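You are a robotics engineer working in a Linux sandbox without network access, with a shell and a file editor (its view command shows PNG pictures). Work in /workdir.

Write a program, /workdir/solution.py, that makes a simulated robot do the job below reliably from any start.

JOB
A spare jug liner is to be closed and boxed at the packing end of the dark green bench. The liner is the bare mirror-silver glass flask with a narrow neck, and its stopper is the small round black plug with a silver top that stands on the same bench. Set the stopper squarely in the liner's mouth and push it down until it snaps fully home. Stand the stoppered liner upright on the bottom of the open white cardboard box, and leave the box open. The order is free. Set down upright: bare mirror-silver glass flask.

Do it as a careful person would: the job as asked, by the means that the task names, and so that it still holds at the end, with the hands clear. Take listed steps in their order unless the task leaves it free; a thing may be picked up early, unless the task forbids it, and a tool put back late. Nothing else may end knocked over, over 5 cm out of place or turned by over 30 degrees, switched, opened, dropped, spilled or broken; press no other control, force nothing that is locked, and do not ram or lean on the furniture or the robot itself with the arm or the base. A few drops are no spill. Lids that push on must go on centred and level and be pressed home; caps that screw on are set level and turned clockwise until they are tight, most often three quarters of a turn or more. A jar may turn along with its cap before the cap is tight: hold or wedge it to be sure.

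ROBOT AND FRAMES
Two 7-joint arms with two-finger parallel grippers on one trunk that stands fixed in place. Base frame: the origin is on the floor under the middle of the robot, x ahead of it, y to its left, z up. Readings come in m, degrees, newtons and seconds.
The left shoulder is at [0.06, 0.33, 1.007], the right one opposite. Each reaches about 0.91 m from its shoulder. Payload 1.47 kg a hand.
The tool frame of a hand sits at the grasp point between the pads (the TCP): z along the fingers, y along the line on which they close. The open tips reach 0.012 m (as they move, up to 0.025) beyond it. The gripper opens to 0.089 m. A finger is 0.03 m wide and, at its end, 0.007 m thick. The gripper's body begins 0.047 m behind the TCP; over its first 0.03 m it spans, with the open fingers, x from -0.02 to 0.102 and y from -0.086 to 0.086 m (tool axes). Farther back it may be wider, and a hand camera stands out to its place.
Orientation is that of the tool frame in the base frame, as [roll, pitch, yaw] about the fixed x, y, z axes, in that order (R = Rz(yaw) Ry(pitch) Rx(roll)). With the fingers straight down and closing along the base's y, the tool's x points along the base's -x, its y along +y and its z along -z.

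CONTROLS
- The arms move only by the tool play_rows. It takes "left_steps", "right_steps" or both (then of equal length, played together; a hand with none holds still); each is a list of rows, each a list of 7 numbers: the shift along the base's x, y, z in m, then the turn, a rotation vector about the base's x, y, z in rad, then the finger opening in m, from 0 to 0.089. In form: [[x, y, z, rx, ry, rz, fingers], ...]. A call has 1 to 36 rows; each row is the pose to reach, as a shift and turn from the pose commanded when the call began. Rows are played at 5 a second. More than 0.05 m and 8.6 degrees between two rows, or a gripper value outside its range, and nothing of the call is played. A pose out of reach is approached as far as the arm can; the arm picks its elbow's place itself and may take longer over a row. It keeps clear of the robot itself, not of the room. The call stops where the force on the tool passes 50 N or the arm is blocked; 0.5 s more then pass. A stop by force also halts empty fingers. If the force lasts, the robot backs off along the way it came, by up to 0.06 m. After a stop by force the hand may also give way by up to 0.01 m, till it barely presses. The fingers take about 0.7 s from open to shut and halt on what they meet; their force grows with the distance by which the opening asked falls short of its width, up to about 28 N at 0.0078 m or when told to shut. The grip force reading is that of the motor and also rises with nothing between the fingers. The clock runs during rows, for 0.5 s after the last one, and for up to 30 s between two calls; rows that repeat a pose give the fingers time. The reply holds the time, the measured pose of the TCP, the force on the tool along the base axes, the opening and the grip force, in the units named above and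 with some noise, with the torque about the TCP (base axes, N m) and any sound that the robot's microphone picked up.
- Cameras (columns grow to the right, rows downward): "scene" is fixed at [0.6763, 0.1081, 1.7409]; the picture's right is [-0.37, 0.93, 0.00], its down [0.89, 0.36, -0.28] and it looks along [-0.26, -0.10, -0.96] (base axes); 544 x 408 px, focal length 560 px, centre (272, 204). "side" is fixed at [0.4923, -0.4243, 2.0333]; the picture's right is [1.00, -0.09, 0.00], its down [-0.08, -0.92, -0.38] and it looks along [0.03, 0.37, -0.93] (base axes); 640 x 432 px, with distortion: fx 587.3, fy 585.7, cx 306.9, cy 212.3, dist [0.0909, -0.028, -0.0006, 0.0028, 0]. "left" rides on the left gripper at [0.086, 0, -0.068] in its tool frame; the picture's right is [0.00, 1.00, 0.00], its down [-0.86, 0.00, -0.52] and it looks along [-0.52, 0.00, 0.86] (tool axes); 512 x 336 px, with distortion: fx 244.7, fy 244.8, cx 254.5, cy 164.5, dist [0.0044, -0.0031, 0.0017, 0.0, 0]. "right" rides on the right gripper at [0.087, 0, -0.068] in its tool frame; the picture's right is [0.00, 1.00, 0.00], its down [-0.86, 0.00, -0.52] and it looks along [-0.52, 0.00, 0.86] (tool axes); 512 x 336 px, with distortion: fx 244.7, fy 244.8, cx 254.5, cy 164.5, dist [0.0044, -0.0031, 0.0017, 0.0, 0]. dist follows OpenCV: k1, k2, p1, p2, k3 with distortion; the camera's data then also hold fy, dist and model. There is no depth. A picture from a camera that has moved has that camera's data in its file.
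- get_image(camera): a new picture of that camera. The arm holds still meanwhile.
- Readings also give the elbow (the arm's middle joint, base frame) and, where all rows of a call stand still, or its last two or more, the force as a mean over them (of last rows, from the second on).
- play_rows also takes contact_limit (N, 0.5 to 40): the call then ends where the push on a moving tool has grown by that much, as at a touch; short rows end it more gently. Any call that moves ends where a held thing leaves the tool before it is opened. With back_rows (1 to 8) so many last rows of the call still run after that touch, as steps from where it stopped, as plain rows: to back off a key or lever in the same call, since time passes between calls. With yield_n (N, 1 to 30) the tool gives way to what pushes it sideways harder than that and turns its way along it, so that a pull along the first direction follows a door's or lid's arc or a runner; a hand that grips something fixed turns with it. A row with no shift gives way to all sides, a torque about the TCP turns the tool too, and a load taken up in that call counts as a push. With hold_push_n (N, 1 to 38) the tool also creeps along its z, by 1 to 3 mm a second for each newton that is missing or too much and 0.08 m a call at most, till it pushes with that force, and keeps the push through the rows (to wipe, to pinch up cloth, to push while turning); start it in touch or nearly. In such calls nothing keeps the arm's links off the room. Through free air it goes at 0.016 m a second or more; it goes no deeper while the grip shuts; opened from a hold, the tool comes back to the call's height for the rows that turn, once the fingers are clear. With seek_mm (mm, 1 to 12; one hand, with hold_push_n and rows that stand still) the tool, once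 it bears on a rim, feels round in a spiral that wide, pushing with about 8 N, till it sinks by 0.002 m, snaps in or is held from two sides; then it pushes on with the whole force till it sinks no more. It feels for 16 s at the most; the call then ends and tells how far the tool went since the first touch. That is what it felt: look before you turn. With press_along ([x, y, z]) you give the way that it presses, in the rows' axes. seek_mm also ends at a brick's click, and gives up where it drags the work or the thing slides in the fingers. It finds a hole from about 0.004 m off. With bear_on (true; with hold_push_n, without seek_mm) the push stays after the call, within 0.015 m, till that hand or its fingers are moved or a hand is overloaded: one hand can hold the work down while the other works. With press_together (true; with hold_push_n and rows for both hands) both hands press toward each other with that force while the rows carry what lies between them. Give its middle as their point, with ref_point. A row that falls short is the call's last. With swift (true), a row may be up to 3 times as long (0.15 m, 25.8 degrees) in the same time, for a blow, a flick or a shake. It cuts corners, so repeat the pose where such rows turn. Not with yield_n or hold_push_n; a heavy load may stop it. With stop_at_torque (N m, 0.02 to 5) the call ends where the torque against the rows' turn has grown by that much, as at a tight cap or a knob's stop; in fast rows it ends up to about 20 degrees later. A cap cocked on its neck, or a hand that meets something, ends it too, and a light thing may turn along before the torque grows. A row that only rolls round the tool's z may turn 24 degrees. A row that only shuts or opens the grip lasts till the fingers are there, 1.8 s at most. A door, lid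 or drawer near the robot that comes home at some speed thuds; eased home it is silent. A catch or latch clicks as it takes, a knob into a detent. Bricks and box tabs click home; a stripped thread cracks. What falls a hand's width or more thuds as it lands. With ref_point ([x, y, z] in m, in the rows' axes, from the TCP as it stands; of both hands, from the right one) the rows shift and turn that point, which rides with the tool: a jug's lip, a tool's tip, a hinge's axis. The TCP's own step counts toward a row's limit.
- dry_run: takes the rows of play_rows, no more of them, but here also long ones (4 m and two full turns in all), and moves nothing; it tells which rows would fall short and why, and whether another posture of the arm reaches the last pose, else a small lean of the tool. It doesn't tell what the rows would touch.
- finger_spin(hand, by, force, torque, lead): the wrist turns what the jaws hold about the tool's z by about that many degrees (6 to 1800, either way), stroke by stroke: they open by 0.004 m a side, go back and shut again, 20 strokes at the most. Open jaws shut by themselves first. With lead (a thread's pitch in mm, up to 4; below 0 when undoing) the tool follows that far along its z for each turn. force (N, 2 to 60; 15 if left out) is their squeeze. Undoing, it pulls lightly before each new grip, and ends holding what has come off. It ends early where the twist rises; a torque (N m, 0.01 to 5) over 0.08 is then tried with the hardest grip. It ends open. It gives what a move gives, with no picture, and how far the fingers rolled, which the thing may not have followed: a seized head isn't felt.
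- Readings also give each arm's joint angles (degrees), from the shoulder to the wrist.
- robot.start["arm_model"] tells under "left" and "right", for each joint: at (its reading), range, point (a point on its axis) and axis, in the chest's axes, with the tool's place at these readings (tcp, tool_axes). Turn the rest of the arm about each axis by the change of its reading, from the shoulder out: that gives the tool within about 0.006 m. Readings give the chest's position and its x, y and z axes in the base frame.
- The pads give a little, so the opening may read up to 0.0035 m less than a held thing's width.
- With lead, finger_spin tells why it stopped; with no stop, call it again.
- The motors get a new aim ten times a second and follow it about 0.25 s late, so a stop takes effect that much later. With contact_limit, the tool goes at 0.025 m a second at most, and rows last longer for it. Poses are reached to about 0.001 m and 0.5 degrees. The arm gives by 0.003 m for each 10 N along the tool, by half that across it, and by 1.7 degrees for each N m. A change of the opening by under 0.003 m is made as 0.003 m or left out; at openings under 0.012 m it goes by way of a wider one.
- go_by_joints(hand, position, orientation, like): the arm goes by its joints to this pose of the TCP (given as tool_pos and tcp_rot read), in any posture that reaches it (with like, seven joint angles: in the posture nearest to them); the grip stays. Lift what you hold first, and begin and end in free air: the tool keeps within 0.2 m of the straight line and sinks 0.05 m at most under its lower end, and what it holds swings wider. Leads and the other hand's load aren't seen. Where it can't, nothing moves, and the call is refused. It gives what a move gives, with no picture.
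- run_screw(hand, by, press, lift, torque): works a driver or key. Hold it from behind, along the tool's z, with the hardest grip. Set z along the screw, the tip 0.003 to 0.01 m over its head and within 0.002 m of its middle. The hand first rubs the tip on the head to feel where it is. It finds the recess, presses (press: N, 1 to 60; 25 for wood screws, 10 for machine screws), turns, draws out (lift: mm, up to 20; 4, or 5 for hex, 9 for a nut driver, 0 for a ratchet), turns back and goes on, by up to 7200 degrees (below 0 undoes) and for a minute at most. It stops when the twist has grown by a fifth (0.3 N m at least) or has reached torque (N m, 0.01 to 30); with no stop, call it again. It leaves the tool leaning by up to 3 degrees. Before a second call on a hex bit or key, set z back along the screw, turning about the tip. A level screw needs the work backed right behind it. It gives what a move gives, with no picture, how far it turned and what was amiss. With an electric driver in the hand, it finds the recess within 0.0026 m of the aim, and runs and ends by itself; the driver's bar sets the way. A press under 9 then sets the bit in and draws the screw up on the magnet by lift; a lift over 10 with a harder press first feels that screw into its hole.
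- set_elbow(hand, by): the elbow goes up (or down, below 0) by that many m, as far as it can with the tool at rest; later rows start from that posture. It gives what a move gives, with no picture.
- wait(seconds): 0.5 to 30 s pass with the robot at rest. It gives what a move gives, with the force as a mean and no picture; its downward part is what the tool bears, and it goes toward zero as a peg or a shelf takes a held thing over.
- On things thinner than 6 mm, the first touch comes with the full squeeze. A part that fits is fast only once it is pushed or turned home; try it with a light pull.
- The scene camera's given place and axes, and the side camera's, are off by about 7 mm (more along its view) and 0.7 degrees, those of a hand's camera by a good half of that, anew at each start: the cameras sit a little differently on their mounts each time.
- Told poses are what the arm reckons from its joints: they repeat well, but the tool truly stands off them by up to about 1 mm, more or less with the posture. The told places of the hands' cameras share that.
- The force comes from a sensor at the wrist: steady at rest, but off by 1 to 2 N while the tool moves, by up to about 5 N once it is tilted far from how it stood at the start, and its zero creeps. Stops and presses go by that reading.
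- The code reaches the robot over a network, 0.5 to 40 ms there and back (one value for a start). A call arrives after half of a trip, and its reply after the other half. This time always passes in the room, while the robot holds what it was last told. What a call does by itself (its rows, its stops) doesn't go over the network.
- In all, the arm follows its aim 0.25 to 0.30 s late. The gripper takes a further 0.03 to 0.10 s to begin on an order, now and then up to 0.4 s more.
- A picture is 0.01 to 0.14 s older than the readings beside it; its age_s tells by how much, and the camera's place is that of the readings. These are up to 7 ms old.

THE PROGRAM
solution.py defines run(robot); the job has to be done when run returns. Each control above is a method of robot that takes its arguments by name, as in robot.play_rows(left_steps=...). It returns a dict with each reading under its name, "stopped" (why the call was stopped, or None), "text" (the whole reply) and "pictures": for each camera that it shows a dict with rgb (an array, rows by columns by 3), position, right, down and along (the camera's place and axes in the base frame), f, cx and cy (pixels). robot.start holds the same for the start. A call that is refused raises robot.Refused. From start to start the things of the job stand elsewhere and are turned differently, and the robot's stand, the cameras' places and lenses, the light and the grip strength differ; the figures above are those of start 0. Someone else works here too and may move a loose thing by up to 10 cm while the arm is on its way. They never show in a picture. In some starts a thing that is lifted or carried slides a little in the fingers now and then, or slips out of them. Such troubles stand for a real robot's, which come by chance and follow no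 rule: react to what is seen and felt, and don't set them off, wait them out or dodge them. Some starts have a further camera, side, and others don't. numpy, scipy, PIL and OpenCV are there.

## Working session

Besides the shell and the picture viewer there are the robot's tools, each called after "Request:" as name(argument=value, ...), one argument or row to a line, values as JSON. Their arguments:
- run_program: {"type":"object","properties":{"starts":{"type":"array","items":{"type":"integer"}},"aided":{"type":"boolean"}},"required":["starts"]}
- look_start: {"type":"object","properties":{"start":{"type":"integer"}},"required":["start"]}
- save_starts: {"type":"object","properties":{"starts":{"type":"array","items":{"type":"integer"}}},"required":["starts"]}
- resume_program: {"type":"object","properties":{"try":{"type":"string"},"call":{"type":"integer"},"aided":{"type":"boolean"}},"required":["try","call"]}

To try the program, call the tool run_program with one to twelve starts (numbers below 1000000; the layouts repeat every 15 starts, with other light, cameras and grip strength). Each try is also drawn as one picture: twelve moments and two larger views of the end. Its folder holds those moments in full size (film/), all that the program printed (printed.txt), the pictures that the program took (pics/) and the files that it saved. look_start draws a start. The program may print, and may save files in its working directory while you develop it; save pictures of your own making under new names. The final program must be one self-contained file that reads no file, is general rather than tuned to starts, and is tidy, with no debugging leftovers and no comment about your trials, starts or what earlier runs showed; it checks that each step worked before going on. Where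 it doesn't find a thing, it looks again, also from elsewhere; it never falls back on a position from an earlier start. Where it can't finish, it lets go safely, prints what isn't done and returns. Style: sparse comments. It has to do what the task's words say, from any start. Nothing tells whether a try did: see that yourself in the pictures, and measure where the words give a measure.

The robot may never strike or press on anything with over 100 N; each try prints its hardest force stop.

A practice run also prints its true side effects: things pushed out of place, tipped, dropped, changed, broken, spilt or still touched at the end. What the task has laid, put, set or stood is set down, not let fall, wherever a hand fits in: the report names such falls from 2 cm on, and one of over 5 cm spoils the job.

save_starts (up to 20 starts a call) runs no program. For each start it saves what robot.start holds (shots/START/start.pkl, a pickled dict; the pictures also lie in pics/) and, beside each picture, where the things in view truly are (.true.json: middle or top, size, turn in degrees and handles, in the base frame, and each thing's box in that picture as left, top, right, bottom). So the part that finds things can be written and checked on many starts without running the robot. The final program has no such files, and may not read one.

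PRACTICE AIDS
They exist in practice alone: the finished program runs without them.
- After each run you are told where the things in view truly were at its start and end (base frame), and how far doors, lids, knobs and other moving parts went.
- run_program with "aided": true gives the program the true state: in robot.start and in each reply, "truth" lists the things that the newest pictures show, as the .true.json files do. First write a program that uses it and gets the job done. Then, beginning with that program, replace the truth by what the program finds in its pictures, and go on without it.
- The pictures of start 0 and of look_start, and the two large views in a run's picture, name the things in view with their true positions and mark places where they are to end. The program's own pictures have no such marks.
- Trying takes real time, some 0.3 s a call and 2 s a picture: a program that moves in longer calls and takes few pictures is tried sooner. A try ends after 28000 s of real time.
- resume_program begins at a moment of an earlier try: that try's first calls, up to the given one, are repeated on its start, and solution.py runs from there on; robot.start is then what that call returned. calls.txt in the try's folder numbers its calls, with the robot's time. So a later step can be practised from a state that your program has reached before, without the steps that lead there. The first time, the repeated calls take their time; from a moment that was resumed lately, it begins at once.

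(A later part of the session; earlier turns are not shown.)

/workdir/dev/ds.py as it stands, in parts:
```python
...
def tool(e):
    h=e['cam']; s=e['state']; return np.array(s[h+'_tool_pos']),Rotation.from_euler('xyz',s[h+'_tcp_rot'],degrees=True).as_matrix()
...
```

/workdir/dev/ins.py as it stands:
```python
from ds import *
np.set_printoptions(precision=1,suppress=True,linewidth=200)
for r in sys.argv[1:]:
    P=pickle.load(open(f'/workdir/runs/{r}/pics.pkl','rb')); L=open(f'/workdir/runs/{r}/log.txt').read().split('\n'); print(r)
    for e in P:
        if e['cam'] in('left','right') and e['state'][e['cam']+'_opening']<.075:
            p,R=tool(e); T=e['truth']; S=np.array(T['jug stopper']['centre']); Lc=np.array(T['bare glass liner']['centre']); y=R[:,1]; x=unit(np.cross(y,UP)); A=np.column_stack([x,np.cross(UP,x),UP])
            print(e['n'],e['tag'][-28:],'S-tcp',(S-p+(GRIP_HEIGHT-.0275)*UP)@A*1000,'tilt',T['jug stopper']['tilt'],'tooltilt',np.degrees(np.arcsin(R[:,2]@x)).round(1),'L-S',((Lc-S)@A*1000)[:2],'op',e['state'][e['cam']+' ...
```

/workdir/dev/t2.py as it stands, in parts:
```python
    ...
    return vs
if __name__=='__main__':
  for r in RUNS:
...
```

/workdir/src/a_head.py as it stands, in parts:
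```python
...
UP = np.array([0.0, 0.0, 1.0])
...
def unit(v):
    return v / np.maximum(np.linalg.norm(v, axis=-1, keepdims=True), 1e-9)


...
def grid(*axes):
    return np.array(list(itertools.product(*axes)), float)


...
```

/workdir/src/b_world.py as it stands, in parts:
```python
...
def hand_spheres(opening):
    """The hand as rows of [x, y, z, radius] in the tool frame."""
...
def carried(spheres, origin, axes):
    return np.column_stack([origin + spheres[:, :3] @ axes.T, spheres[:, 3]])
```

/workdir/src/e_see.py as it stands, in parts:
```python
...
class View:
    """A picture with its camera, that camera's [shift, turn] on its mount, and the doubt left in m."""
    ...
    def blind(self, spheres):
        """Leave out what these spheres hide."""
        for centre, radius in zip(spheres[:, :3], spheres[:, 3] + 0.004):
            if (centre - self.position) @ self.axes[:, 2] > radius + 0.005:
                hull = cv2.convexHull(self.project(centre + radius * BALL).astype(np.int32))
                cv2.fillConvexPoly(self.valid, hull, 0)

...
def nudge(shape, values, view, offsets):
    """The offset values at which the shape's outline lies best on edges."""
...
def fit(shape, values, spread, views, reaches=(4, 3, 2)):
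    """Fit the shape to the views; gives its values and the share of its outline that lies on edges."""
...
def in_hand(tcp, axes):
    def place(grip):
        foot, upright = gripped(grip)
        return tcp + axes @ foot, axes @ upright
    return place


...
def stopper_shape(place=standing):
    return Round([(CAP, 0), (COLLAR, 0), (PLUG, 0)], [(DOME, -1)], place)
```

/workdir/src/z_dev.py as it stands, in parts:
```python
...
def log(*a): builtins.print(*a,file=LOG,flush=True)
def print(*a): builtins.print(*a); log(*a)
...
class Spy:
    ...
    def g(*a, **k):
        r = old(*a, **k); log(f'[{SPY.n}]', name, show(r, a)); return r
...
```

```bash
cd /workdir/dev; python ins.py 014_start0 014_start1 014_start2 014_start4 014_start5 014_start6 014_start7 014_start8 | cut -c1-250; head -c 1500 ../runs/014_start7/calls.txt; ls ../runs/014_start7
```

```text
014_start0
33 close_liner/take S-tcp [ 0.2 -0.3 -0.4] tilt 0 tooltilt -9.8 L-S [-77.6  93.5] op 0.0683 ['[ -0.0004,  -0.0005,   0.0003, -10.0037]), 0.67)']
37 work/close_liner/look_at S-tcp [  4.6  -0.  -15.6] tilt 7 tooltilt 0.3 L-S [-21.   -0.2] op 0.0689 ['[ -0.0009,  -0.0002,  -0.0143, -10.0481]), 0.53)', '[-0.0018, -0.0002, -0.0143, -2.2842]), 0.61)', '[0.61  , 0.1193, 0.7489]), 0.68)']
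39 work/close_liner/enter_mouth S-tcp [ -2.   -0.4 -15.9] tilt 4 tooltilt -10.0 L-S [ 1.4 -0.3] op 0.0689 ['[  0.0004,  -0.0001,  -0.0187, -10.0299]), 0.6)']
42 work/close_liner/enter_mouth S-tcp [ -1.5  -0.3 -16.6] tilt 4 tooltilt -10.0 L-S [2.2 0.2] op 0.0689 ['[ -0.0004,  -0.0001,  -0.0181, -10.002 ]), 0.56)']
45 work/close_liner/enter_mouth S-tcp [ -2.5   0.1 -16.6] tilt 4 tooltilt -10.2 L-S [3.1 0.7] op 0.0689 ['[-0.0011, -0.0002, -0.0176, -9.9757]), 0.56)']
48 work/close_liner/enter_mouth S-tcp [ -2.   -0.2 -16.7] tilt 3 tooltilt -9.8 L-S [-0.2  2.2] op 0.0689 ['[ 0.0002,  0.0001, -0.0188, -9.9431]), 0.55)', '[-0.0009, -0.0001, -0.0154, -5.6821]), 0.75)']
51 work/close_liner/enter_mouth S-tcp [ -1.6  -0.2 -16.7] tilt 4 tooltilt -10.1 L-S [-6.4  0.8] op 0.0689 ['[-0.0005,  0.0002, -0.0158, -5.7604]), 0.8)']
54 work/close_liner/enter_mouth S-tcp [ -1.3   0.3 -16.5] tilt 3 tooltilt -9.8 L-S [-6.2 -1.4] op 0.0689 ['[-0.0005, -0.    , -0.0156, -5.8296]), 0.78)']
57 work/close_liner/enter_mouth S-tcp [ -2.2  -0.2 -16.6] tilt 4 tooltilt -10.4 L-S [-4.3 -2.6] op 0.0689 ['[-0.0008, -0.0004, -0.0154, -5.8745]), 0.76)']
60 work/close_liner/enter_mouth S-tcp [ -1.8  -0.6 -16.1] tilt 4 tooltilt -10.1 L-S [-1.4  0.3] op 0.0689 ['[-0.0002, -0.0001, -0.0156, -5.9375]), 0.8)']
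63 work/close_liner/enter_mouth S-tcp [ -2.3   0.  -15.8] tilt 3 tooltilt -9.8 L-S [-0.5  0.9] op 0.0689 ['[-0.0012, -0.0004, -0.0155, -5.967 ]), 0.73)']
66 work/close_liner/enter_mouth S-tcp [ -1.7   0.  -16.3] tilt 4 tooltilt -10.1 L-S [-3.3  1.5] op 0.0689 ['[-0.0007, -0.0002, -0.0157, -6.0073]), 0.76)']
93 box_liner/take S-tcp [-0.2 -0.8 -0.6] tilt 0 tooltilt -10.0 L-S [0. 0.] op 0.0689 ['[ 0.0001,  0.0002, -0.0006, -9.9179]), 0.74)']
97 run/work/box_liner S-tcp [-1.1  0.3 -0.7] tilt 2 tooltilt -10.9 L-S [-1.5  1.7] op 0.0689 ['[-0.0004,  0.0002, -0.0003, -9.8976]), 0.78)']
014_start1
34 close_liner/take S-tcp [-0.6  0.2  0.3] tilt 0 tooltilt 0.2 L-S [102.5  66.7] op 0.0691 ['[-0.0012,  0.0001,  0.0003, -0.037 ]), 0.63)']
38 work/close_liner/look_at S-tcp [-0.8 -0.   0.1] tilt 0 tooltilt 0.2 L-S [-16.6   0.1] op 0.0691 ['[-0.0012,  0.0002,  0.0007, -0.0492]), 0.77)', '[0.6077, 0.0168, 0.7481]), 0.72)']
40 work/close_liner/enter_mouth S-tcp [-0.8 -0.  -0. ] tilt 0 tooltilt 0.3 L-S [-0.9 -0.4] op 0.0691 ['[-0.0013,  0.0001,  0.0006, -0.0575]), 0.77)']
43 work/close_liner/enter_mouth S-tcp [-0.4  0.1 -0.4] tilt 0 tooltilt 0.4 L-S [-1.8 -0.8] op 0.0691 ['[-0.0017,  0.    ,  0.0007, -0.0923]), 0.7)']
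46 work/close_liner/enter_mouth S-tcp [-0.8 -0.2  0.4] tilt 1 tooltilt -0.4 L-S [-0.1 -2.2] op 0.0691 ['[-0.0015,  0.0001,  0.0006, -0.1282]), 0.68)']
77 box_liner/take S-tcp [-1.1 -0.6  0.1] tilt 0 tooltilt -10.2 L-S [0. 0.] op 0.0697 ['[-0.0011,  0.0006,  0.0004, -9.9241]), 0.72)']
81 run/work/box_liner S-tcp [1.  4.9 0.4] tilt 16 tooltilt -3.2 L-S [11.  21.4] op 0.0697 ['[-0.0013,  0.0006,  0.0001, -9.9444]), 0.8)']
014_start2
33 close_liner/take S-tcp [0.  0.6 0.6] tilt 0 tooltilt -0.2 L-S [-169.1 -125.1] op 0.0696 ['[-0.0003,  0.0006, -0.0005,  0.0631]), 0.66)']
37 work/close_liner/look_at S-tcp [ 0.1 -0.4 -0.2] tilt 0 tooltilt -0.0 L-S [-16.3   0.5] op 0.0689 ['[-0.0005,  0.0007, -0.0004,  0.0409]), 0.68)', '[0.5517, 0.0361, 0.7506]), 0.86)']
39 work/close_liner/enter_mouth S-tcp [ 0.1 -0.2  0.2] tilt 0 tooltilt -0.1 L-S [-0.7  0.8] op 0.0689 ['[-0.0007,  0.0007, -0.0003,  0.0374]), 0.7)']
69 box_liner/take S-tcp [1.4 0.1 0.4] tilt 0 tooltilt -9.8 L-S [0. 0.] op 0.0691 ['[ 0.0001,  0.0004,  0.0014, -9.7467]), 0.77)']
74 run/work/box_liner S-tcp [-0.5  1.   0. ] tilt 6 tooltilt -15.4 L-S [-8.6  3.4] op 0.0691 ['[ 0.0008, -0.0003,  0.0002, -9.8804]), 0.61)']
014_start4
33 close_liner/take S-tcp [1.1 0.1 0.2] tilt 0 tooltilt 10.1 L-S [ -44.7 -170.8] op 0.0696 ['[-0.0001, -0.0001, -0.0003, 10.161 ]), 0.72)']
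37 work/close_liner/look_at S-tcp [-2.4  0.5 -0.3] tilt 10 tooltilt -0.1 L-S [-14.1  -0.5] op 0.0696 ['[ 0.0006, -0.0002, -0.0002, 10.1611]), 0.73)', '[0.5647, 0.0142, 0.7514]), 0.81)']
39 work/close_liner/enter_mouth S-tcp [ 1.1 -0.2 -0.1] tilt 0 tooltilt 10.2 L-S [0. 0.] op 0.0696 ['[ 0.0002, -0.0003, -0.0004, 10.1595]), 0.65)']
69 box_liner/take S-tcp [ 0.9 -0.4  0.1] tilt 0 tooltilt -10.1 L-S [0. 0.] op 0.0692 ['[-0.0015,  0.0006,  0.0008, -9.8795]), 0.74)']
74 run/work/box_liner S-tcp [-1.  -0.7  0. ] tilt 0 tooltilt -10.0 L-S [0. 0.] op 0.0692 ['[-0.0009,  0.0004,  0.0009, -9.9769]), 0.73)']
014_start5
33 close_liner/take S-tcp [-1.8 -0.8  0.4] tilt 1 tooltilt 18.1 L-S [  65.4 -154.3] op 0.0689 ['[-0.0003,  0.0001,  0.0006, 18.1301]), 0.82)']
37 work/close_liner/look_at S-tcp [-2.2  0.4  0.1] tilt 3 tooltilt 15.2 L-S [12.6 -2.4] op 0.0689 ['[-0.0002,  0.0001,  0.0001, 18.1754]), 0.79)', '[ 0.5123, -0.0227,  0.7517]), 0.73)']
39 work/close_liner/enter_mouth S-tcp [-1.2  0.3  0.3] tilt 1 tooltilt 18.1 L-S [-0.7 -2.1] op 0.0689 ['[-0.0001,  0.0003,  0.0004, 18.2198]), 0.83)']
60 box_liner/take S-tcp [1.7 0.4 0.2] tilt 0 tooltilt -9.7 L-S [-0.5  0.9] op 0.0697 ['[ 0.    , -0.0003,  0.    , -9.8446]), 0.68)']
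65 run/work/box_liner S-tcp [0.5 1.3 0.3] tilt 0 tooltilt -9.9 L-S [-0.9 -0.4] op 0.0697 ['[-0.0004, -0.0002,  0.0005, -9.8749]), 0.73)']
014_start6
33 close_liner/take S-tcp [0.1 0.9 0.5] tilt 0 tooltilt -0.1 L-S [ -97.2 -196. ] op 0.0692 ['[-0.0005, -0.0004, -0.0003,  0.0953]), 0.75)']
37 work/close_liner/look_at S-tcp [0.8 0.1 0. ] tilt 0 tooltilt 0.2 L-S [-17.    0.2] op 0.0692 ['[-0.0004, -0.0002, -0.    ,  0.1401]), 0.65)', '[0.6002, 0.0261, 0.7513]), 0.78)']
39 work/close_liner/enter_mouth S-tcp [ 0.1  0.6 -0. ] tilt 0 tooltilt -0.0 L-S [0. 0.] op 0.0692 ['[-0.0009, -0.0002, -0.0001,  0.1369]), 0.66)']
69 box_liner/take S-tcp [-0.1  0.1  0.5] tilt 0 tooltilt -10.1 L-S [0. 0.] op 0.0696 ['[ -0.002 ,   0.0013,   0.0014, -10.0006]), 0.61)']
73 run/work/box_liner S-tcp [ 0.6 -0.1  0.1] tilt 0 tooltilt -10.2 L-S [0. 0.] op 0.0696 ['[ -0.0018,   0.0006,   0.0007, -10.1333]), 0.75)']
014_start7
32 close_liner/take S-tcp [ 1.   0.2 -0.7] tilt 0 tooltilt 9.9 L-S [ -94.6 -176.4] op 0.0689 ['[-0.0004, -0.0002, -0.0001,  9.9317]), 0.73)']
36 work/close_liner/look_at S-tcp [3.1 1.2 0. ] tilt 5 tooltilt 14.9 L-S [-19.    0.3] op 0.0689 ['[-0.0007, -0.0003, -0.0007,  9.7927]), 0.84)', '[ 0.6068, -0.0617,  0.7511]), 0.92)']
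38 work/close_liner/enter_mouth S-tcp [ 1.1  1.3 -0.3] tilt 1 tooltilt 9.5 L-S [-1.2 -0.7] op 0.0689 ['[-0.0004,  0.    , -0.0004,  9.7103]), 0.83)']
41 work/close_liner/enter_mouth S-tcp [ 1.8  0.9 -3.3] tilt 0 tooltilt 9.5 L-S [-1.9  0.5] op 0.0683 ['[-0.0004,  0.0001, -0.0044,  9.5804]), 0.82)']
44 work/close_liner/enter_mouth S-tcp [ 2.2  0.4 -3.4] tilt 0 tooltilt 9.6 L-S [-2.7  1.7] op 0.0683 ['[-0.0001, -0.0004, -0.0044,  9.4523]), 0.83)']
47 work/close_liner/enter_mouth S-tcp [ 1.7  1.5 -4.2] tilt 1 tooltilt 10.1 L-S [-2.7 -2.4] op 0.0683 ['[ 0.0001,  0.0001, -0.0045,  9.35  ]), 0.83)']
50 work/close_liner/enter_mouth S-tcp [ 1.8  0.6 -3.4] tilt 0 tooltilt 9.5 L-S [ 0.7 -1.2] op 0.0683 ['[-0.0001, -0.0001, -0.0044,  9.2633]), 0.84)']
53 work/close_liner/enter_mouth S-tcp [ 1.8  1.1 -3.3] tilt 0 tooltilt 9.6 L-S [ 1.9 -0.5] op 0.0683 ['[-0.    , -0.0001, -0.0044,  9.1844]), 0.83)']
56 work/close_liner/enter_mouth S-tcp [ 1.4  1.1 -3.4] tilt 1 tooltilt 10.0 L-S [1.5 1.7] op 0.0683 ['[-0.0002, -0.    , -0.0045,  9.1307]), 0.83)']
59 work/close_liner/enter_mouth S-tcp [ 1.7  0.8 -4.4] tilt 0 tooltilt 9.6 L-S [-1.2  3.4] op 0.0683 ['[-0.0002,  0.0001, -0.0044,  9.1139]), 0.83)']
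62 work/close_liner/enter_mouth S-tcp [ 1.3  1.2 -3.3] tilt 0 tooltilt 9.6 L-S [-4.1  0. ] op 0.0683 ['[-0.0004,  0.0001, -0.0046,  9.1044]), 0.85)']
65 work/close_liner/enter_mouth S-tcp [ 2.1  0.7 -3.3] tilt 0 tooltilt 9.7 L-S [-4.6 -1.9] op 0.0683 ['[-0.0001,  0.    , -0.0044,  9.0872]), 0.86)']
68 work/close_liner/enter_mouth S-tcp [ 2.1  0.9 -3.3] tilt 0 tooltilt 9.7 L-S [-2.9 -3.4] op 0.0683 ['[-0.0001, -0.    , -0.0042,  9.0715]), 0.85)']
71 work/close_liner/enter_mouth S-tcp [ 1.6  0.7 -3.8] tilt 0 tooltilt 9.7 L-S [ 0.2 -3.2] op 0.0683 ['[ 0.    ,  0.0002, -0.0051,  9.0777]), 0.86)']
74 work/close_liner/enter_mouth S-tcp [ 1.9  0.7 -3.6] tilt 0 tooltilt 9.7 L-S [ 1.2 -3.4] op 0.0683 ['[-0.0002,  0.0002, -0.0047,  9.0722]), 0.84)']
77 work/close_liner/enter_mouth S-tcp [ 1.4  0.6 -3.5] tilt 0 tooltilt 9.7 L-S [ 3.9 -1. ] op 0.0683 ['[-0.0005,  0.0002, -0.0047,  9.0936]), 0.79)']
80 work/close_liner/enter_mouth S-tcp [ 1.5  0.9 -3.4] tilt 0 tooltilt 9.7 L-S [4.4 0.9] op 0.0683 ['[ 0.    , -0.    , -0.0045,  9.1028]), 0.76)']
83 work/close_liner/enter_mouth S-tcp [ 1.6  1.3 -3.5] tilt 1 tooltilt 10.1 L-S [3.6 2.2] op 0.0683 ['[-0.0001, -0.0002, -0.0046,  9.11  ]), 0.76)']
86 work/close_liner/enter_mouth S-tcp [ 1.8  1.2 -4.4] tilt 0 tooltilt 9.6 L-S [2.  3.6] op 0.0683 ['[-0.0002,  0.0001, -0.0048,  9.1258]), 0.79)']
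89 work/close_liner/enter_mouth S-tcp [ 1.7  1.3 -4.5] tilt 0 tooltilt 9.6 L-S [-0.9  4.4] op 0.0683 ['[-0.0001,  0.0001, -0.0049,  9.1494]), 0.82)']
92 work/close_liner/enter_mouth S-tcp [ 1.2  0.8 -4.4] tilt 0 tooltilt 9.7 L-S [-1.9  4.6] op 0.0683 ['[-0.    , -0.    , -0.0048,  9.1835]), 0.83)']
95 work/close_liner/enter_mouth S-tcp [ 1.2  0.6 -3.2] tilt 0 tooltilt 9.7 L-S [-3.4  2.9] op 0.0683 ['[ 0.    , -0.0001, -0.0044,  9.2183]), 0.84)']
109 prepare/walk_round/look_at S-tcp [-4.5 -0.8 -3.6] tilt 10 tooltilt 0.0 L-S [-48.4   1.2] op 0.0683 ['[ 0.0037, -0.0026, -0.009 ,  9.2544]), 0.76)', '[ 0.6029, -0.0615,  0.7445]), 0.66)']
111 prepare/walk_round/look_at S-tcp [-2.6 -1.  -7.1] tilt 9 tooltilt -0.1 L-S [-53.3  -0.5] op 0.0683 ['[ 0.001 , -0.0027, -0.0079,  9.0501]), 0.75)', '[ 0.6083, -0.0587,  0.7492]), 0.82)']
113 prepare/walk_round/look_at S-tcp [  7.3   0.6 -12.4] tilt 8 tooltilt 15.0 L-S [-34.1  -0.4] op 0.0689 ['[ 0.0006, -0.0004, -0.0143,  8.9827]), 0.57)', '[ 0.6061, -0.0624,  0.7512]), 0.83)']
115 work/close_liner/look_at S-tcp [  6.6   1.8 -12.2] tilt 8 tooltilt 15.1 L-S [-22.   -0.2] op 0.0689 ['[ 0.0001, -0.0002, -0.0141,  8.8951]), 0.65)', '[ 0.6073, -0.0618,  0.7493]), 0.8)']
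117 work/close_liner/enter_mouth S-tcp [  2.9   1.8 -12.4] tilt 2 tooltilt 9.0 L-S [-1. -0.] op 0.0689 ['[ 0.0003, -0.0002, -0.0138,  8.8004]), 0.66)']
120 work/close_liner/enter_mouth S-tcp [  2.9   1.4 -12.7] tilt 2 tooltilt 9.0 L-S [-2. -0.] op 0.0689 ['[ 0.0003, -0.0002, -0.0142,  8.6781]), 0.7)']
123 work/close_liner/enter_mouth S-tcp [  2.2   1.  -12.8] tilt 2 tooltilt 8.5 L-S [-3. -0.] op 0.0689 ['[ 0.0005, -0.0005, -0.0138,  8.5495]), 0.72)']
126 work/close_liner/enter_mouth S-tcp [  2.9   1.4 -12.2] tilt 2 tooltilt 8.9 L-S [-2. -2.] op 0.0689 ['[ 0.0007, -0.0007, -0.0142,  8.4139]), 0.72)']
155 box_liner/take S-tcp [-1.2 -0.4  0. ] tilt 0 tooltilt -10.5 L-S [0.6 0.8] op 0.0695 ['[ -0.0005,  -0.0005,   0.0006, -10.002 ]), 0.75)']
159 run/work/box_liner S-tcp [-0.6  0.1 -0.7] tilt 1 tooltilt -10.3 L-S [0.7 0.7] op 0.0695 ['[ -0.0003,   0.0006,   0.0001, -10.0945]), 0.84)']
014_start8
33 close_liner/take S-tcp [ 0.2 -0.3  0.1] tilt 0 tooltilt 0.3 L-S [-119.4 -112.3] op 0.0696 ['[-0.001 ,  0.0003, -0.0005,  0.129 ]), 0.66)']
37 work/close_liner/look_at S-tcp [-0.1 -0.2 -0.5] tilt 0 tooltilt -0.0 L-S [-16.1  -0.2] op 0.0696 ['[-0.0015,  0.0003, -0.0003,  0.1595]), 0.61)', '[0.5824, 0.077 , 0.7511]), 0.88)']
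39 work/close_liner/enter_mouth S-tcp [ 0.2  0.  -0.7] tilt 0 tooltilt 0.1 L-S [-1.3 -0.5] op 0.0688 ['[-0.0013,  0.0003, -0.0007,  0.201 ]), 0.6)']
68 box_liner/take S-tcp [ 0.3 -0.1  0.2] tilt 0 tooltilt -9.9 L-S [0. 0.] op 0.0696 ['[-0.0008,  0.0005,  0.0001, -9.9107]), 0.74)']
73 run/work/box_liner S-tcp [-2.4 -1.9 -0.2] tilt 12 tooltilt -19.8 L-S [-15.9 -10.9] op 0.0696 ['[-0.0007, -0.0003, -0.0001, -9.9318]), 0.77)']
1 1.2 s wait
2 3.0 s play_rows
3 4.1 s wait
4 5.7 s play_rows
5 8.9 s play_rows
6 11.9 s play_rows
7 11.9 s get_image
8 11.9 s get_image
9 14.6 s play_rows
10 14.6 s get_image
11 16.8 s play_rows
12 16.8 s get_image
13 19.6 s play_rows
14 23.0 s play_rows
15 23.0 s get_image
16 25.2 s play_rows
17 25.3 s get_image
18 27.7 s play_rows
19 35.5 s play_rows
20 35.5 s get_image
21 38.9 s play_rows
22 39.0 s get_image
23 43.0 s play_rows
24 43.0 s get_image
25 46.3 s play_rows
26 46.3 s get_image
27 47.8 s play_rows
28 47.9 s get_image
29 49.1 s wait
30 51.7 s play_rows
31 53.5 s play_rows
32 53.5 s get_image
33 55.2 s play_rows
34 56.4 s wait
35 60.8 s play_rows
36 60.9 s get_image
37 62.7 s play_rows
38 62.7 s get_image
39 64.3 s play_rows
40 66.6 s play_rows
41 66.6 s get_image
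42 68.0 s play_rows
43 69.5 s play_rows
44 69.5 s get_image
45 70.9 s play_rows
46 72.4 s play_rows
47 72.4 s get_image
48 73.8 s play_rows
49 75.3 s play_rows
50 75.3 s get_image
51 76.7 s play_rows
52 78.2 s play_rows
53 78.2 s get_image
54 79.7 s play_rows
55 81.2 s play_rows
56 81.2 s get_image
57 82.7 s play_rows
58 84.2 s play_rows
59 84.2 s get_image
60 85.6 s play_rows
61 87.1 s play_rows
62 87.1 s get_image
63 88.5 s play_rows
64 90.0 s play_rows
65 90.0 s get_image
66 91.5 s play_rows
67 92.9 s play_rows
68 92.9 s get_image
69 94.3 s play_rows
70 95.8 s play_rows
71 95.8 s get_image
72 97.2 s play_rows
73 98.7 s play_rows
74 98.7 s get_image
75 100.1 s play_rows
76 101.6 s play_rows
77 101.6 s gcalls.txt
film
film.png
log.txt
pics
pics.pkl
printed.txt
solution.py
```

```bash
cd /workdir/dev; cat > tq.py <<'E'
from ds import *
np.set_printoptions(precision=3,suppress=True,linewidth=200)
for r in sys.argv[1:]:
    P=pickle.load(open(f'/workdir/runs/{r}/pics.pkl','rb')); print(r); t0=None
    for e in P:
        if e['cam'] in('left','right') and 'enter_mouth' in e['tag']:
            h=e['cam']; s=e['state']; T=e['truth']; S=np.array(T['jug stopper']['centre']); Lc=np.array(T['bare glass liner']['centre'])
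            f,t=np.array(s[h+'_force']),np.array(s[h+'_wrist_torque'])
            if t0 is None: f0,t0=f,t
            df,dt=f-f0,t-t0
            print(e['n'],'S-L',((S-Lc)*1000)[:2].round(0),'df',df.round(1),'dt',dt, 'lever',(np.array([-dt[1],dt[0]])/max(df[2],.3)*1000).round(0), s[h+'_tool_pos'])
print(P[-1]['state'].keys())
E
python tq.py 014_start7 014_start0 014_start1
```

```text
014_start7
38 S-L [1. 1.] df [0. 0. 0.] dt [0. 0. 0.] lever [-0.  0.] [0.6083, -0.0605, 0.9748]
41 S-L [2. 0.] df [0.1 0.  0.9] dt [0.04 0.01 0.  ] lever [-11.  44.] [0.6085, -0.0613, 0.9508]
44 S-L [ 3. -1.] df [-0.1 -0.5  1. ] dt [0.03 0.   0.01] lever [-0. 30.] [0.609, -0.0619, 0.9509]
47 S-L [2. 3.] df [ 0.2 -0.3  1. ] dt [0.03 0.06 0.  ] lever [-60.  30.] [0.6087, -0.0589, 0.9507]
50 S-L [-1.  1.] df [-0.3 -0.1  0.6] dt [0.04 0.   0.  ] lever [-0. 67.] [0.6054, -0.06, 0.9509]
53 S-L [-2.  0.] df [ 0.1 -0.4  0.5] dt [0.05 0.04 0.01] lever [-80. 100.] [0.6045, -0.0615, 0.9508]
56 S-L [-1. -2.] df [-0.1 -0.3  0.5] dt [0.   0.01 0.  ] lever [-20.   0.] [0.6059, -0.0634, 0.9509]
59 S-L [ 2. -3.] df [-0.1 -0.1  0.9] dt [-0.01  0.01 -0.01] lever [-11. -11.] [0.6085, -0.0642, 0.9509]
62 S-L [4. 1.] df [ 0.1 -0.2  0.5] dt [0.05 0.05 0.  ] lever [-100.  100.] [0.611, -0.0605, 0.9508]
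65 S-L [4. 3.] df [-0.1 -0.3  0.8] dt [0.05 0.02 0.01] lever [-25.  62.] [0.6101, -0.0582, 0.9508]
68 S-L [2. 4.] df [-0.1  0.3  0.6] dt [-0.03  0.05 -0.01] lever [-83. -50.] [0.6082, -0.0574, 0.9508]
71 S-L [-1.  3.] df [0.1 0.1 0.4] dt [-0.01  0.04  0.  ] lever [-100.  -25.] [0.6056, -0.0581, 0.9513]
74 S-L [-2.  3.] df [ 0.3 -0.1  0.7] dt [0.03 0.05 0.  ] lever [-71.  43.] [0.6043, -0.0582, 0.9511]
77 S-L [-4.  0.] df [-0.2 -0.2  0.6] dt [-0.01  0.01 -0.01] lever [-17. -17.] [0.6028, -0.0609, 0.951]
80 S-L [-4. -2.] df [-0.4  0.1  0.8] dt [ 0.    0.01 -0.01] lever [-12.   0.] [0.6028, -0.0632, 0.9509]
83 S-L [-3. -3.] df [-0.1  0.1  0.8] dt [ 0.    0.03 -0.01] lever [-38.   0.] [0.6038, -0.0646, 0.951]
86 S-L [-1. -4.] df [0.3 0.1 0.6] dt [ 0.    0.07 -0.01] lever [-117.    0.] [0.6056, -0.0656, 0.9509]
89 S-L [ 2. -4.] df [-0.2 -0.2  0.4] dt [0.04 0.01 0.  ] lever [-25. 100.] [0.6087, -0.0657, 0.951]
92 S-L [ 3. -4.] df [-0.1 -0.1  0.8] dt [ 0.    0.03 -0.01] lever [-38.   0.] [0.61, -0.0651, 0.9509]
95 S-L [ 4. -2.] df [-0.2  0.   0.6] dt [0.02 0.   0.  ] lever [-0. 33.] [0.611, -0.0629, 0.9507]
117 S-L [1. 0.] df [ 0.1  0.3 -0.3] dt [-0.04  0.03 -0.02] lever [-100. -133.] [0.6061, -0.0618, 0.9879]
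120 S-L [2. 0.] df [0.2 0.2 1. ] dt [-0.01  0.06 -0.01] lever [-60. -10.] [0.6071, -0.0614, 0.9592]
123 S-L [3. 0.] df [-0.2 -0.1  0.5] dt [ 0.04  0.   -0.01] lever [-0. 80.] [0.6088, -0.061, 0.9593]
126 S-L [2. 2.] df [-0.2  0.1  0.4] dt [ 0.   -0.01 -0.01] lever [25.  0.] [0.6071, -0.0594, 0.9597]
014_start0
39 S-L [ 1. -1.] df [0. 0. 0.] dt [0. 0. 0.] lever [-0.  0.] [0.6101, 0.1187, 0.9884]
42 S-L [ 2. -1.] df [ 0.5 -0.1  1.1] dt [-0.06  0.04  0.  ] lever [-36. -55.] [0.6115, 0.1185, 0.9631]
45 S-L [ 3. -1.] df [-0.3  0.1  1.4] dt [ 0.01 -0.01 -0.01] lever [7. 7.] [0.6129, 0.1194, 0.9631]
48 S-L [1. 2.] df [-0.6  0.2  1.5] dt [-0.01 -0.05  0.01] lever [33. -7.] [0.6102, 0.1218, 0.9632]
51 S-L [-5.  4.] df [-0.2  0.   1.4] dt [0.01 0.   0.  ] lever [-0.  7.] [0.6045, 0.1237, 0.9642]
54 S-L [-6.  2.] df [ 0.2 -0.2  1.2] dt [0.02 0.03 0.01] lever [-25.  17.] [0.604, 0.1219, 0.964]
57 S-L [-5.  0.] df [-0.4 -0.1  1.1] dt [ 0.02 -0.01  0.  ] lever [ 9. 18.] [0.604, 0.12, 0.9641]
60 S-L [-1.  1.] df [0.  0.2 1.2] dt [-0.03 -0.01  0.01] lever [  8. -25.] [0.6082, 0.1194, 0.9566]
63 S-L [0. 1.] df [ 0.2 -0.3  0.9] dt [-0.01  0.02  0.  ] lever [-22. -11.] [0.61, 0.1222, 0.9563]
66 S-L [-2.  3.] df [ 0.  -0.5  1.2] dt [0.04 0.   0.01] lever [-0. 33.] [0.6085, 0.1249, 0.9558]
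014_start1
40 S-L [ 0. -1.] df [0. 0. 0.] dt [0. 0. 0.] lever [-0.  0.] [0.6077, 0.0163, 0.9735]
43 S-L [ 0. -2.] df [-0.4  0.2  0.8] dt [-0.02 -0.02 -0.01] lever [ 25. -25.] [0.6078, 0.0157, 0.9469]
46 S-L [ 2. -1.] df [0.2 0.  1.1] dt [ 0.03 -0.02 -0.01] lever [18. 27.] [0.6099, 0.0162, 0.9471]
dict_keys(['stopped', 't', 'left_tool_pos', 'left_tcp_rot', 'left_force', 'left_wrist_torque', 'left_opening', 'left_grip_force', 'left_joint angles', 'left_elbow', 'right_tool_pos', 'right_tcp_rot', 'right_force', 'right_wrist_torque', 'right_opening', 'right_grip_force', 'right_joint angles', 'right_elbow', 'chest position', 'chest axes', 'arm_model', 'left_mean force', 'right_mean force', "left joints allow a turn about the tool's z of", "right joints allow a turn about the tool's z of", 'taken', 'stopped in row 9 (left hand)', 'stopped in row 5 (left hand)', 'heard', 'stopped in row 15 (right hand)'])
```

```bash
cd /workdir/dev; grep -n "locate" ../runs/014_start0/log.txt | cut -c1-200; cat > gp.py <<'E'
from ds import *
import re
np.set_printoptions(precision=1,suppress=True,linewidth=200)
SLIDES = grid(np.arange(-6, 7) * 0.0015, (-0.002, 0, 0.002), np.arange(-11, 6) * 0.0015, [0])
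def mounts(r):
    out=[]
    for l in open(f'/workdir/runs/{r}/log.txt'):
        if '] locate' in l:
            out.append((int(l[1:l.index(']')]),np.array(eval(re.findall(r'array\((\[.*?\])\)',l)[1]))))
    return out
def mk(e,mount):
    v=View(e['pic'],mount,0.008); p,R=tool(e); sp=hand_spheres(e['state'][e['cam']+'_opening']); v.blind(carried(sp[(np.abs(sp[:,1])>0.03)&(sp[:,3]<0.014)],p,R)); return v
def fmt(g): return f'{g[0][:3]*1000} {g[0][3]:.1f} s{g[1]:.2f}'
if __name__=='__main__':
  for r in sys.argv[1:]:
    P=pickle.load(open(f'/workdir/runs/{r}/pics.pkl','rb')); M=mounts(r); print(r); k=0
    for e in P:
        if e['cam'] in('left','right') and e['state'][e['cam']+'_opening']<.075:
            p,R=tool(e); y=R[:,1]; x=unit(np.cross(y,UP)); tt=np.degrees(np.arcsin(R[:,2]@x))
            if e['tag'].endswith('take'): g0=np.array([0,0,0,tt]); k=0
            k+=1
            if 6<k<22: continue
            m=[m for n,m in M if n>=e['n']][0]
            v=mk(e,m); sh=stopper_shape(in_hand(p,R))
            a=fit(sh,nudge(sh,g0,v,SLIDES),[.005,.0007,.005,.01],[v])
            c=[fit(sh,nudge(sh,g0+[0,0,0,d],v,SLIDES),[.005,.0007,.005,4],[v]) for d in (0,-6,6)]
            print(e['n'],'true tilt',e['truth']['jug stopper']['tilt'],f'tool {tt:.1f}|',fmt(a),'|',' | '.join(fmt(b) for b in c))
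E
python gp.py 014_start0 014_start1 014_start2 014_start5 014_start7 014_start8
```

```text
13:[21] locate (array([0.6081, 0.1168, 0.7499]), array([ 0.    ,  0.0003, -0.0021, -0.0004, -0.    , -0.    ]))
16:[23] locate (array([0.6109, 0.1191, 0.75  ]), array([ 0.0019, -0.0019, -0.0041,  0.0011,  0.0012,  0.0002]))
19:[25] locate (array([0.611, 0.119, 0.75 ]), array([ 0.0021, -0.0019, -0.0031,  0.0012,  0.0012,  0.0003]))
23:[27] locate (array([0.5996, 0.2401, 0.7497]), array([ 0.0021, -0.0017, -0.0043,  0.0008,  0.0013,  0.0003]))
26:[29] locate (array([0.5995, 0.2401, 0.7497]), array([ 0.002 , -0.0016, -0.0046,  0.0008,  0.0013,  0.0006]))
35:[37] locate (array([0.6105, 0.1192, 0.75  ]), array([ 0.0023, -0.0016, -0.0044,  0.0009,  0.0004, -0.0004]))
72:[79] locate (array([0.6171, 0.1244, 0.8881]), array([ 0.    , -0.0003,  0.0037, -0.    ,  0.    ,  0.    ]))
75:[81] locate (array([0.614 , 0.12  , 0.8881]), array([ 0.0046,  0.0012,  0.0039, -0.0012,  0.0032,  0.0005]))
78:[83] locate (array([0.614 , 0.1203, 0.8881]), array([ 0.0043,  0.0011,  0.004 , -0.0014,  0.0032,  0.0005]))
84:[87] locate (array([0.614 , 0.1205, 0.8882]), array([ 0.0043,  0.0011,  0.0042, -0.0015,  0.0033,  0.0005]))
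87:[89] locate (array([0.6143, 0.1203, 0.8882]), array([ 0.0043,  0.0011,  0.0044, -0.0015,  0.0035,  0.001 ]))
97:[104] locate (array([ 0.6056, -0.1387,  0.8909]), array([ 0.0041,  0.001 ,  0.0045, -0.0021,  0.0042,  0.0016]))
014_start0
33 true tilt 0 tool -9.8| [-0.7 -0.3  0.5] -9.8 s0.66 | [-1.  -0.3  0.7] -9.5 s0.65 | [ 3.8  0.3 -4.7] -13.6 s0.47 | [-2.5 -0.3  1. ] -6.1 s0.52
37 true tilt 7 tool 0.3| [ -0.5  -0.2 -15.1] -9.8 s0.52 | [ -1.   -0.1 -14.2] -10.7 s0.54 | [ -1.6  -0.  -13. ] -13.3 s0.50 | [ -0.1  -0.  -15.7] -5.3 s0.56
39 true tilt 4 tool -10.0| [ -4.2  -2.2 -17.9] -9.8 s0.48 | [ -4.3  -2.2 -18.1] -10.3 s0.47 | [ -5.1  -2.  -18.6] -13.2 s0.40 | [  4.3  -2.8 -22.2] -6.0 s0.74
42 true tilt 4 tool -10.0| [ -1.9  -2.3 -20.3] -9.8 s0.56 | [ -2.1  -2.3 -20.7] -10.8 s0.55 | [ -3.1  -2.1 -20.9] -14.9 s0.26 | [  3.7  -2.5 -21.9] -5.8 s0.78
45 true tilt 4 tool -10.2| [ -0.8  -2.2 -21.2] -9.8 s0.60 | [ -1.   -2.2 -21.5] -10.5 s0.59 | [ -2.9  -2.2 -21.3] -13.0 s0.53 | [  3.9  -2.5 -22.2] -6.0 s0.73
48 true tilt 3 tool -9.8| [ -3.   -2.1 -19.5] -9.8 s0.54 | [ -3.3  -2.2 -20. ] -11.1 s0.53 | [ -2.8  -2.2 -21.6] -13.1 s0.52 | [  3.7  -2.4 -21.9] -5.7 s0.77
93 true tilt 0 tool -10.0| [ 0.1  0.1 -0.7] -10.0 s0.74 | [-0.3  0.2 -0.4] -9.6 s0.74 | [-1.3 -0.  -2.8] -16.8 s0.49 | [-4.5 -0.2  2. ] -3.9 s0.53
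97 true tilt 2 tool -10.9| [-0.4  0.2 -0.3] -10.0 s0.77 | [-0.7  0.2 -0. ] -9.6 s0.77 | [-0.3  0.  -3.8] -16.9 s0.56 | [-4.2 -0.1  1.7] -4.8 s0.50
014_start1
34 true tilt 0 tool 0.2| [-1.3  0.1  0.4] 0.2 s0.63 | [-1.2  0.1  0.3] -0.1 s0.64 | [ 8.3 -0.2 -7.8] -4.8 s0.49 | [ 2.7  0.  -0.6] 6.0 s0.36
38 true tilt 0 tool 0.2| [-1.3  0.2  0.8] 0.2 s0.78 | [-1.2  0.1  0.8] -0.0 s0.77 | [-3.4 -0.  -0.2] -5.9 s0.47 | [ 3.   0.  -0.1] 6.6 s0.42
40 true tilt 0 tool 0.3| [-2.1 -2.6  0.3] 0.2 s0.77 | [-2.  -2.6  0.2] -0.1 s0.76 | [-1.1 -2.1 -2.1] -4.0 s0.51 | [ 5.9 -2.  -2.7] 6.1 s0.36
43 true tilt 0 tool 0.4| [-2.4 -2.7  0.4] 0.2 s0.69 | [-2.3 -2.7  0.3] -0.2 s0.69 | [ 2.5 -1.8 -3.3] -2.5 s0.52 | [-2.3 -2.3  1. ] 7.4 s0.46
46 true tilt 1 tool -0.4| [-2.2 -2.6  0.3] 0.2 s0.68 | [-3.  -2.6  0.1] 1.8 s0.60 | [-4.2 -2.3 -0.7] -6.1 s0.47 | [-1.2 -2.6  0.1] 5.1 s0.51
77 true tilt 0 tool -10.2| [-1.   0.4  0.1] -10.2 s0.71 | [-1.2  0.4  0.3] -9.8 s0.73 | [-0.7 -0.  -2.6] -15.5 s0.48 | [-4.7 -0.   2. ] -4.8 s0.48
81 true tilt 16 tool -3.2| [-1.2  0.6  0. ] -10.2 s0.80 | [-1.3  0.6  0.2] -9.8 s0.77 | [ 0.5 -0.3 -3.1] -14.1 s0.50 | [-5.7 -0.1  2.7] -4.3 s0.49
014_start2
33 true tilt 0 tool -0.2| [ 0.1  0.3 -0.7] -0.2 s0.65 | [-0.2  0.3 -0.5] 0.1 s0.65 | [ 10.   -1.8 -10.1] -5.5 s0.36 | [ 5.7  0.3 -1.7] 5.3 s0.43
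37 true tilt 0 tool -0.0| [-0.3  0.7 -0.5] -0.2 s0.68 | [-0.4  0.7 -0.5] -0.1 s0.68 | [ 0.4  0.2 -3.8] -6.0 s0.50 | [-6.8  2.   2.9] 4.9 s0.39
39 true tilt 0 tool -0.1| [-1.5 -2.8 -7.3] -0.2 s0.69 | [-1.6 -2.8 -7.1] 0.2 s0.70 | [-2.1 -2.2 -8.9] -4.2 s0.54 | [  3.6  -2.2 -13.5] 5.8 s0.45
69 true tilt 0 tool -9.8| [0.  0.3 0.7] -9.8 s0.76 | [-0.6  0.3  1.4] -8.9 s0.80 | [-0.   0.2 -2.1] -16.0 s0.50 | [-4.6  0.1  3.4] -3.9 s0.55
74 true tilt 6 tool -15.4| [ 1.6  0.1 -1.4] -9.8 s0.57 | [ 1.  -0.1 -0.9] -8.2 s0.59 | [ 3.  -0.4 -4.6] -16.2 s0.52 | [-6.3  0.4  4.9] -3.3 s0.47
014_start5
33 true tilt 1 tool 18.1| [-0.1  0.2  0.4] 18.1 s0.82 | [-0.   0.1  0.4] 18.4 s0.87 | [-4.6  0.1  5.3] 12.0 s0.48 | [ 4.3 -0.3 -2.2] 22.2 s0.49
37 true tilt 3 tool 15.2| [-0.   0.1  0. ] 18.1 s0.79 | [0.  0.1 0. ] 18.4 s0.83 | [-2.6 -0.   3. ] 14.4 s0.39 | [ 5.8 -0.1 -3. ] 22.8 s0.46
39 true tilt 1 tool 18.1| [-0.1  0.3  0.4] 18.1 s0.83 | [-0.1  0.2  0.4] 18.6 s0.80 | [-1.7  1.8 -1.5] 11.5 s0.41 | [ 6.7 -0.2 -3.2] 24.4 s0.44
60 true tilt 0 tool -9.7| [ 1.5  0.  -2.8] -9.7 s0.56 | [ 1.  -0.1 -2.1] -8.3 s0.62 | [ 2.5 -1.9 -4.7] -14.5 s0.43 | [-1.7 -0.2  0.4] -5.9 s0.66
65 true tilt 0 tool -9.9| [-0.5 -0.3  0.6] -9.7 s0.74 | [-0.5 -0.2  0.7] -9.6 s0.73 | [ 0.3 -0.2 -0.1] -10.4 s0.67 | [-1.8 -0.2  0.4] -5.9 s0.62
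014_start7
32 true tilt 0 tool 9.9| [-0.3 -0.2 -0.3] 9.9 s0.73 | [-0.3 -0.2 -0.4] 9.8 s0.73 | [-0.3 -0.1 -0.5] 9.4 s0.74 | [ 2.5 -0.1  0.1] 15.2 s0.45
36 true tilt 5 tool 14.9| [-0.6 -0.3 -0.8] 9.9 s0.84 | [-0.6 -0.3 -0.9] 9.5 s0.82 | [-5.7 -0.2 -0.4] 4.1 s0.43 | [-0.9 -0.1 -0.1] 12.6 s0.61
38 true tilt 1 tool 9.5| [ 0.5 -3.  -0.9] 9.9 s0.84 | [ 0.5 -3.  -1. ] 9.5 s0.84 | [ 2.3 -2.6 -2.8] 7.1 s0.44 | [-1.1 -2.1  0.9] 13.9 s0.42
41 true tilt 0 tool 9.5| [ 0.6 -2.9 -4.8] 9.9 s0.78 | [ 0.5 -2.9 -5. ] 9.0 s0.82 | [ 6.8 -2.1 -9.4] 6.3 s0.51 | [ 3.5 -2.2 -4.1] 15.0 s0.55
44 true tilt 0 tool 9.6| [ 1.  -3.5 -4.8] 9.9 s0.77 | [ 0.9 -3.5 -5. ] 9.2 s0.81 | [ 7.  -2.5 -9.2] 6.5 s0.51 | [ 3.6 -2.5 -3.9] 15.2 s0.50
47 true tilt 1 tool 10.1| [ 1.1 -2.9 -4.8] 9.9 s0.80 | [ 1.  -3.  -5.1] 9.0 s0.84 | [-2.2 -2.4 -5.9] 4.0 s0.47 | [ 4.1 -2.2 -4.1] 15.1 s0.52
95 true tilt 0 tool 9.7| [ 1.  -3.1 -4.7] 9.9 s0.82 | [ 1.  -3.1 -4.9] 9.4 s0.82 | [  7.7  -2.3 -10.2] 5.4 s0.46 | [ 3.8 -2.4 -3.9] 15.2 s0.50
109 true tilt 10 tool 0.0| [ 1.2 -2.6 -4.6] 9.9 s0.77 | [ 1.  -2.6 -4.5] 9.4 s0.75 | [  6.7  -2.3 -10.3] 3.7 s0.50 | [ 4.4 -2.5 -5. ] 13.9 s0.49
111 true tilt 9 tool -0.1| [ 0.2  0.  -7.3] 9.9 s0.69 | [-0.3  0.  -7.6] 8.1 s0.81 | [-0.9  0.1 -7.8] 7.0 s0.60 | [ 4.7  0.  -8.3] 14.1 s0.47
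113 true tilt 8 tool 15.0| [  0.3   0.  -13.3] 9.9 s0.50 | [ -0.1   0.  -14.3] 6.8 s0.66 | [ -0.3   0.1 -14.3] 6.6 s0.68 | [  8.2  -1.9 -14. ] 17.2 s0.34
115 true tilt 8 tool 15.1| [  0.3  -0.  -13.8] 9.9 s0.54 | [ -0.3  -0.1 -14.4] 6.9 s0.78 | [  1.9  -0.  -16.1] 4.7 s0.52 | [  5.6  -0.1 -15.1] 13.3 s0.46
117 true tilt 2 tool 9.0| [  4.2  -2.3 -19.5] 9.9 s0.44 | [  3.8  -2.1 -18.7] 10.9 s0.48 | [ -3.8  -2.4 -18.4] 5.2 s0.40 | [  6.5  -2.2 -16.2] 16.0 s0.28
120 true tilt 2 tool 9.0| [  3.4  -2.  -19.4] 9.9 s0.47 | [  2.8  -1.9 -18.6] 11.1 s0.45 | [ -8.3  -2.4 -16.4] 4.6 s0.37 | [  5.2  -2.3 -15.9] 16.5 s0.41
123 true tilt 2 tool 8.5| [  3.8  -2.4 -16.2] 9.9 s0.27 | [  3.8  -2.4 -16.2] 9.8 s0.28 | [ -3.9  -2.2 -17.6] 5.7 s0.35 | [  5.8  -2.3 -17.6] 16.5 s0.54
126 true tilt 2 tool 8.9| [  3.9  -2.4 -16.6] 9.9 s0.29 | [  3.9  -2.4 -16.6] 9.9 s0.31 | [ -3.4  -2.1 -18. ] 5.9 s0.30 | [  9.4  -1.9 -18.3] 14.5 s0.38
155 true tilt 0 tool -10.5| [-0.2 -0.4 -0. ] -10.5 s0.73 | [-0.5 -0.4  0.3] -10.0 s0.76 | [-0.5 -0.2 -3. ] -17.5 s0.55 | [-6.   0.3  3.5] -3.6 s0.45
159 true tilt 1 tool -10.3| [-0.1  0.6 -0. ] -10.5 s0.83 | [-0.2  0.6  0.1] -10.2 s0.84 | [ 1.9 -0.3 -3. ] -13.3 s0.58 | [-1.5  0.5  0.2] -6.6 s0.59
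014_start8
33 true tilt 0 tool 0.3| [-1.2  0.2 -0.4] 0.3 s0.68 | [-1.2  0.2 -0.4] 0.3 s0.68 | [ 6.5  0.2 -6.6] -4.2 s0.41 | [ 2.2  0.1 -0.8] 5.1 s0.41
37 true tilt 0 tool -0.0| [-1.5  0.3 -0.3] 0.3 s0.60 | [-1.5  0.3 -0.3] 0.3 s0.60 | [-2.7 -0.1 -1.9] -5.0 s0.44 | [ 3.9 -0.1 -2.6] 6.0 s0.42
39 true tilt 0 tool 0.1| [ 1.4  2.8 -5.1] 0.3 s0.55 | [ 1.6  2.7 -5.2] -0.0 s0.54 | [-0.6  2.2 -6.2] -5.4 s0.40 | [ 4.1  2.6 -4.8] 5.3 s0.43
68 true tilt 0 tool -9.9| [-0.9  0.3  0. ] -9.9 s0.74 | [-1.   0.3  0.2] -9.7 s0.76 | [ 1.7  0.2 -5.4] -16.4 s0.53 | [-2.6  0.3  0.5] -6.2 s0.65
73 true tilt 12 tool -19.8| [-0.7 -0.3 -0.1] -9.9 s0.77 | [-0.7 -0.3 -0.1] -9.9 s0.77 | [ 2.  -1.6 -4.1] -13.8 s0.50 | [-2.6 -0.2  0.5] -6.1 s0.65
```

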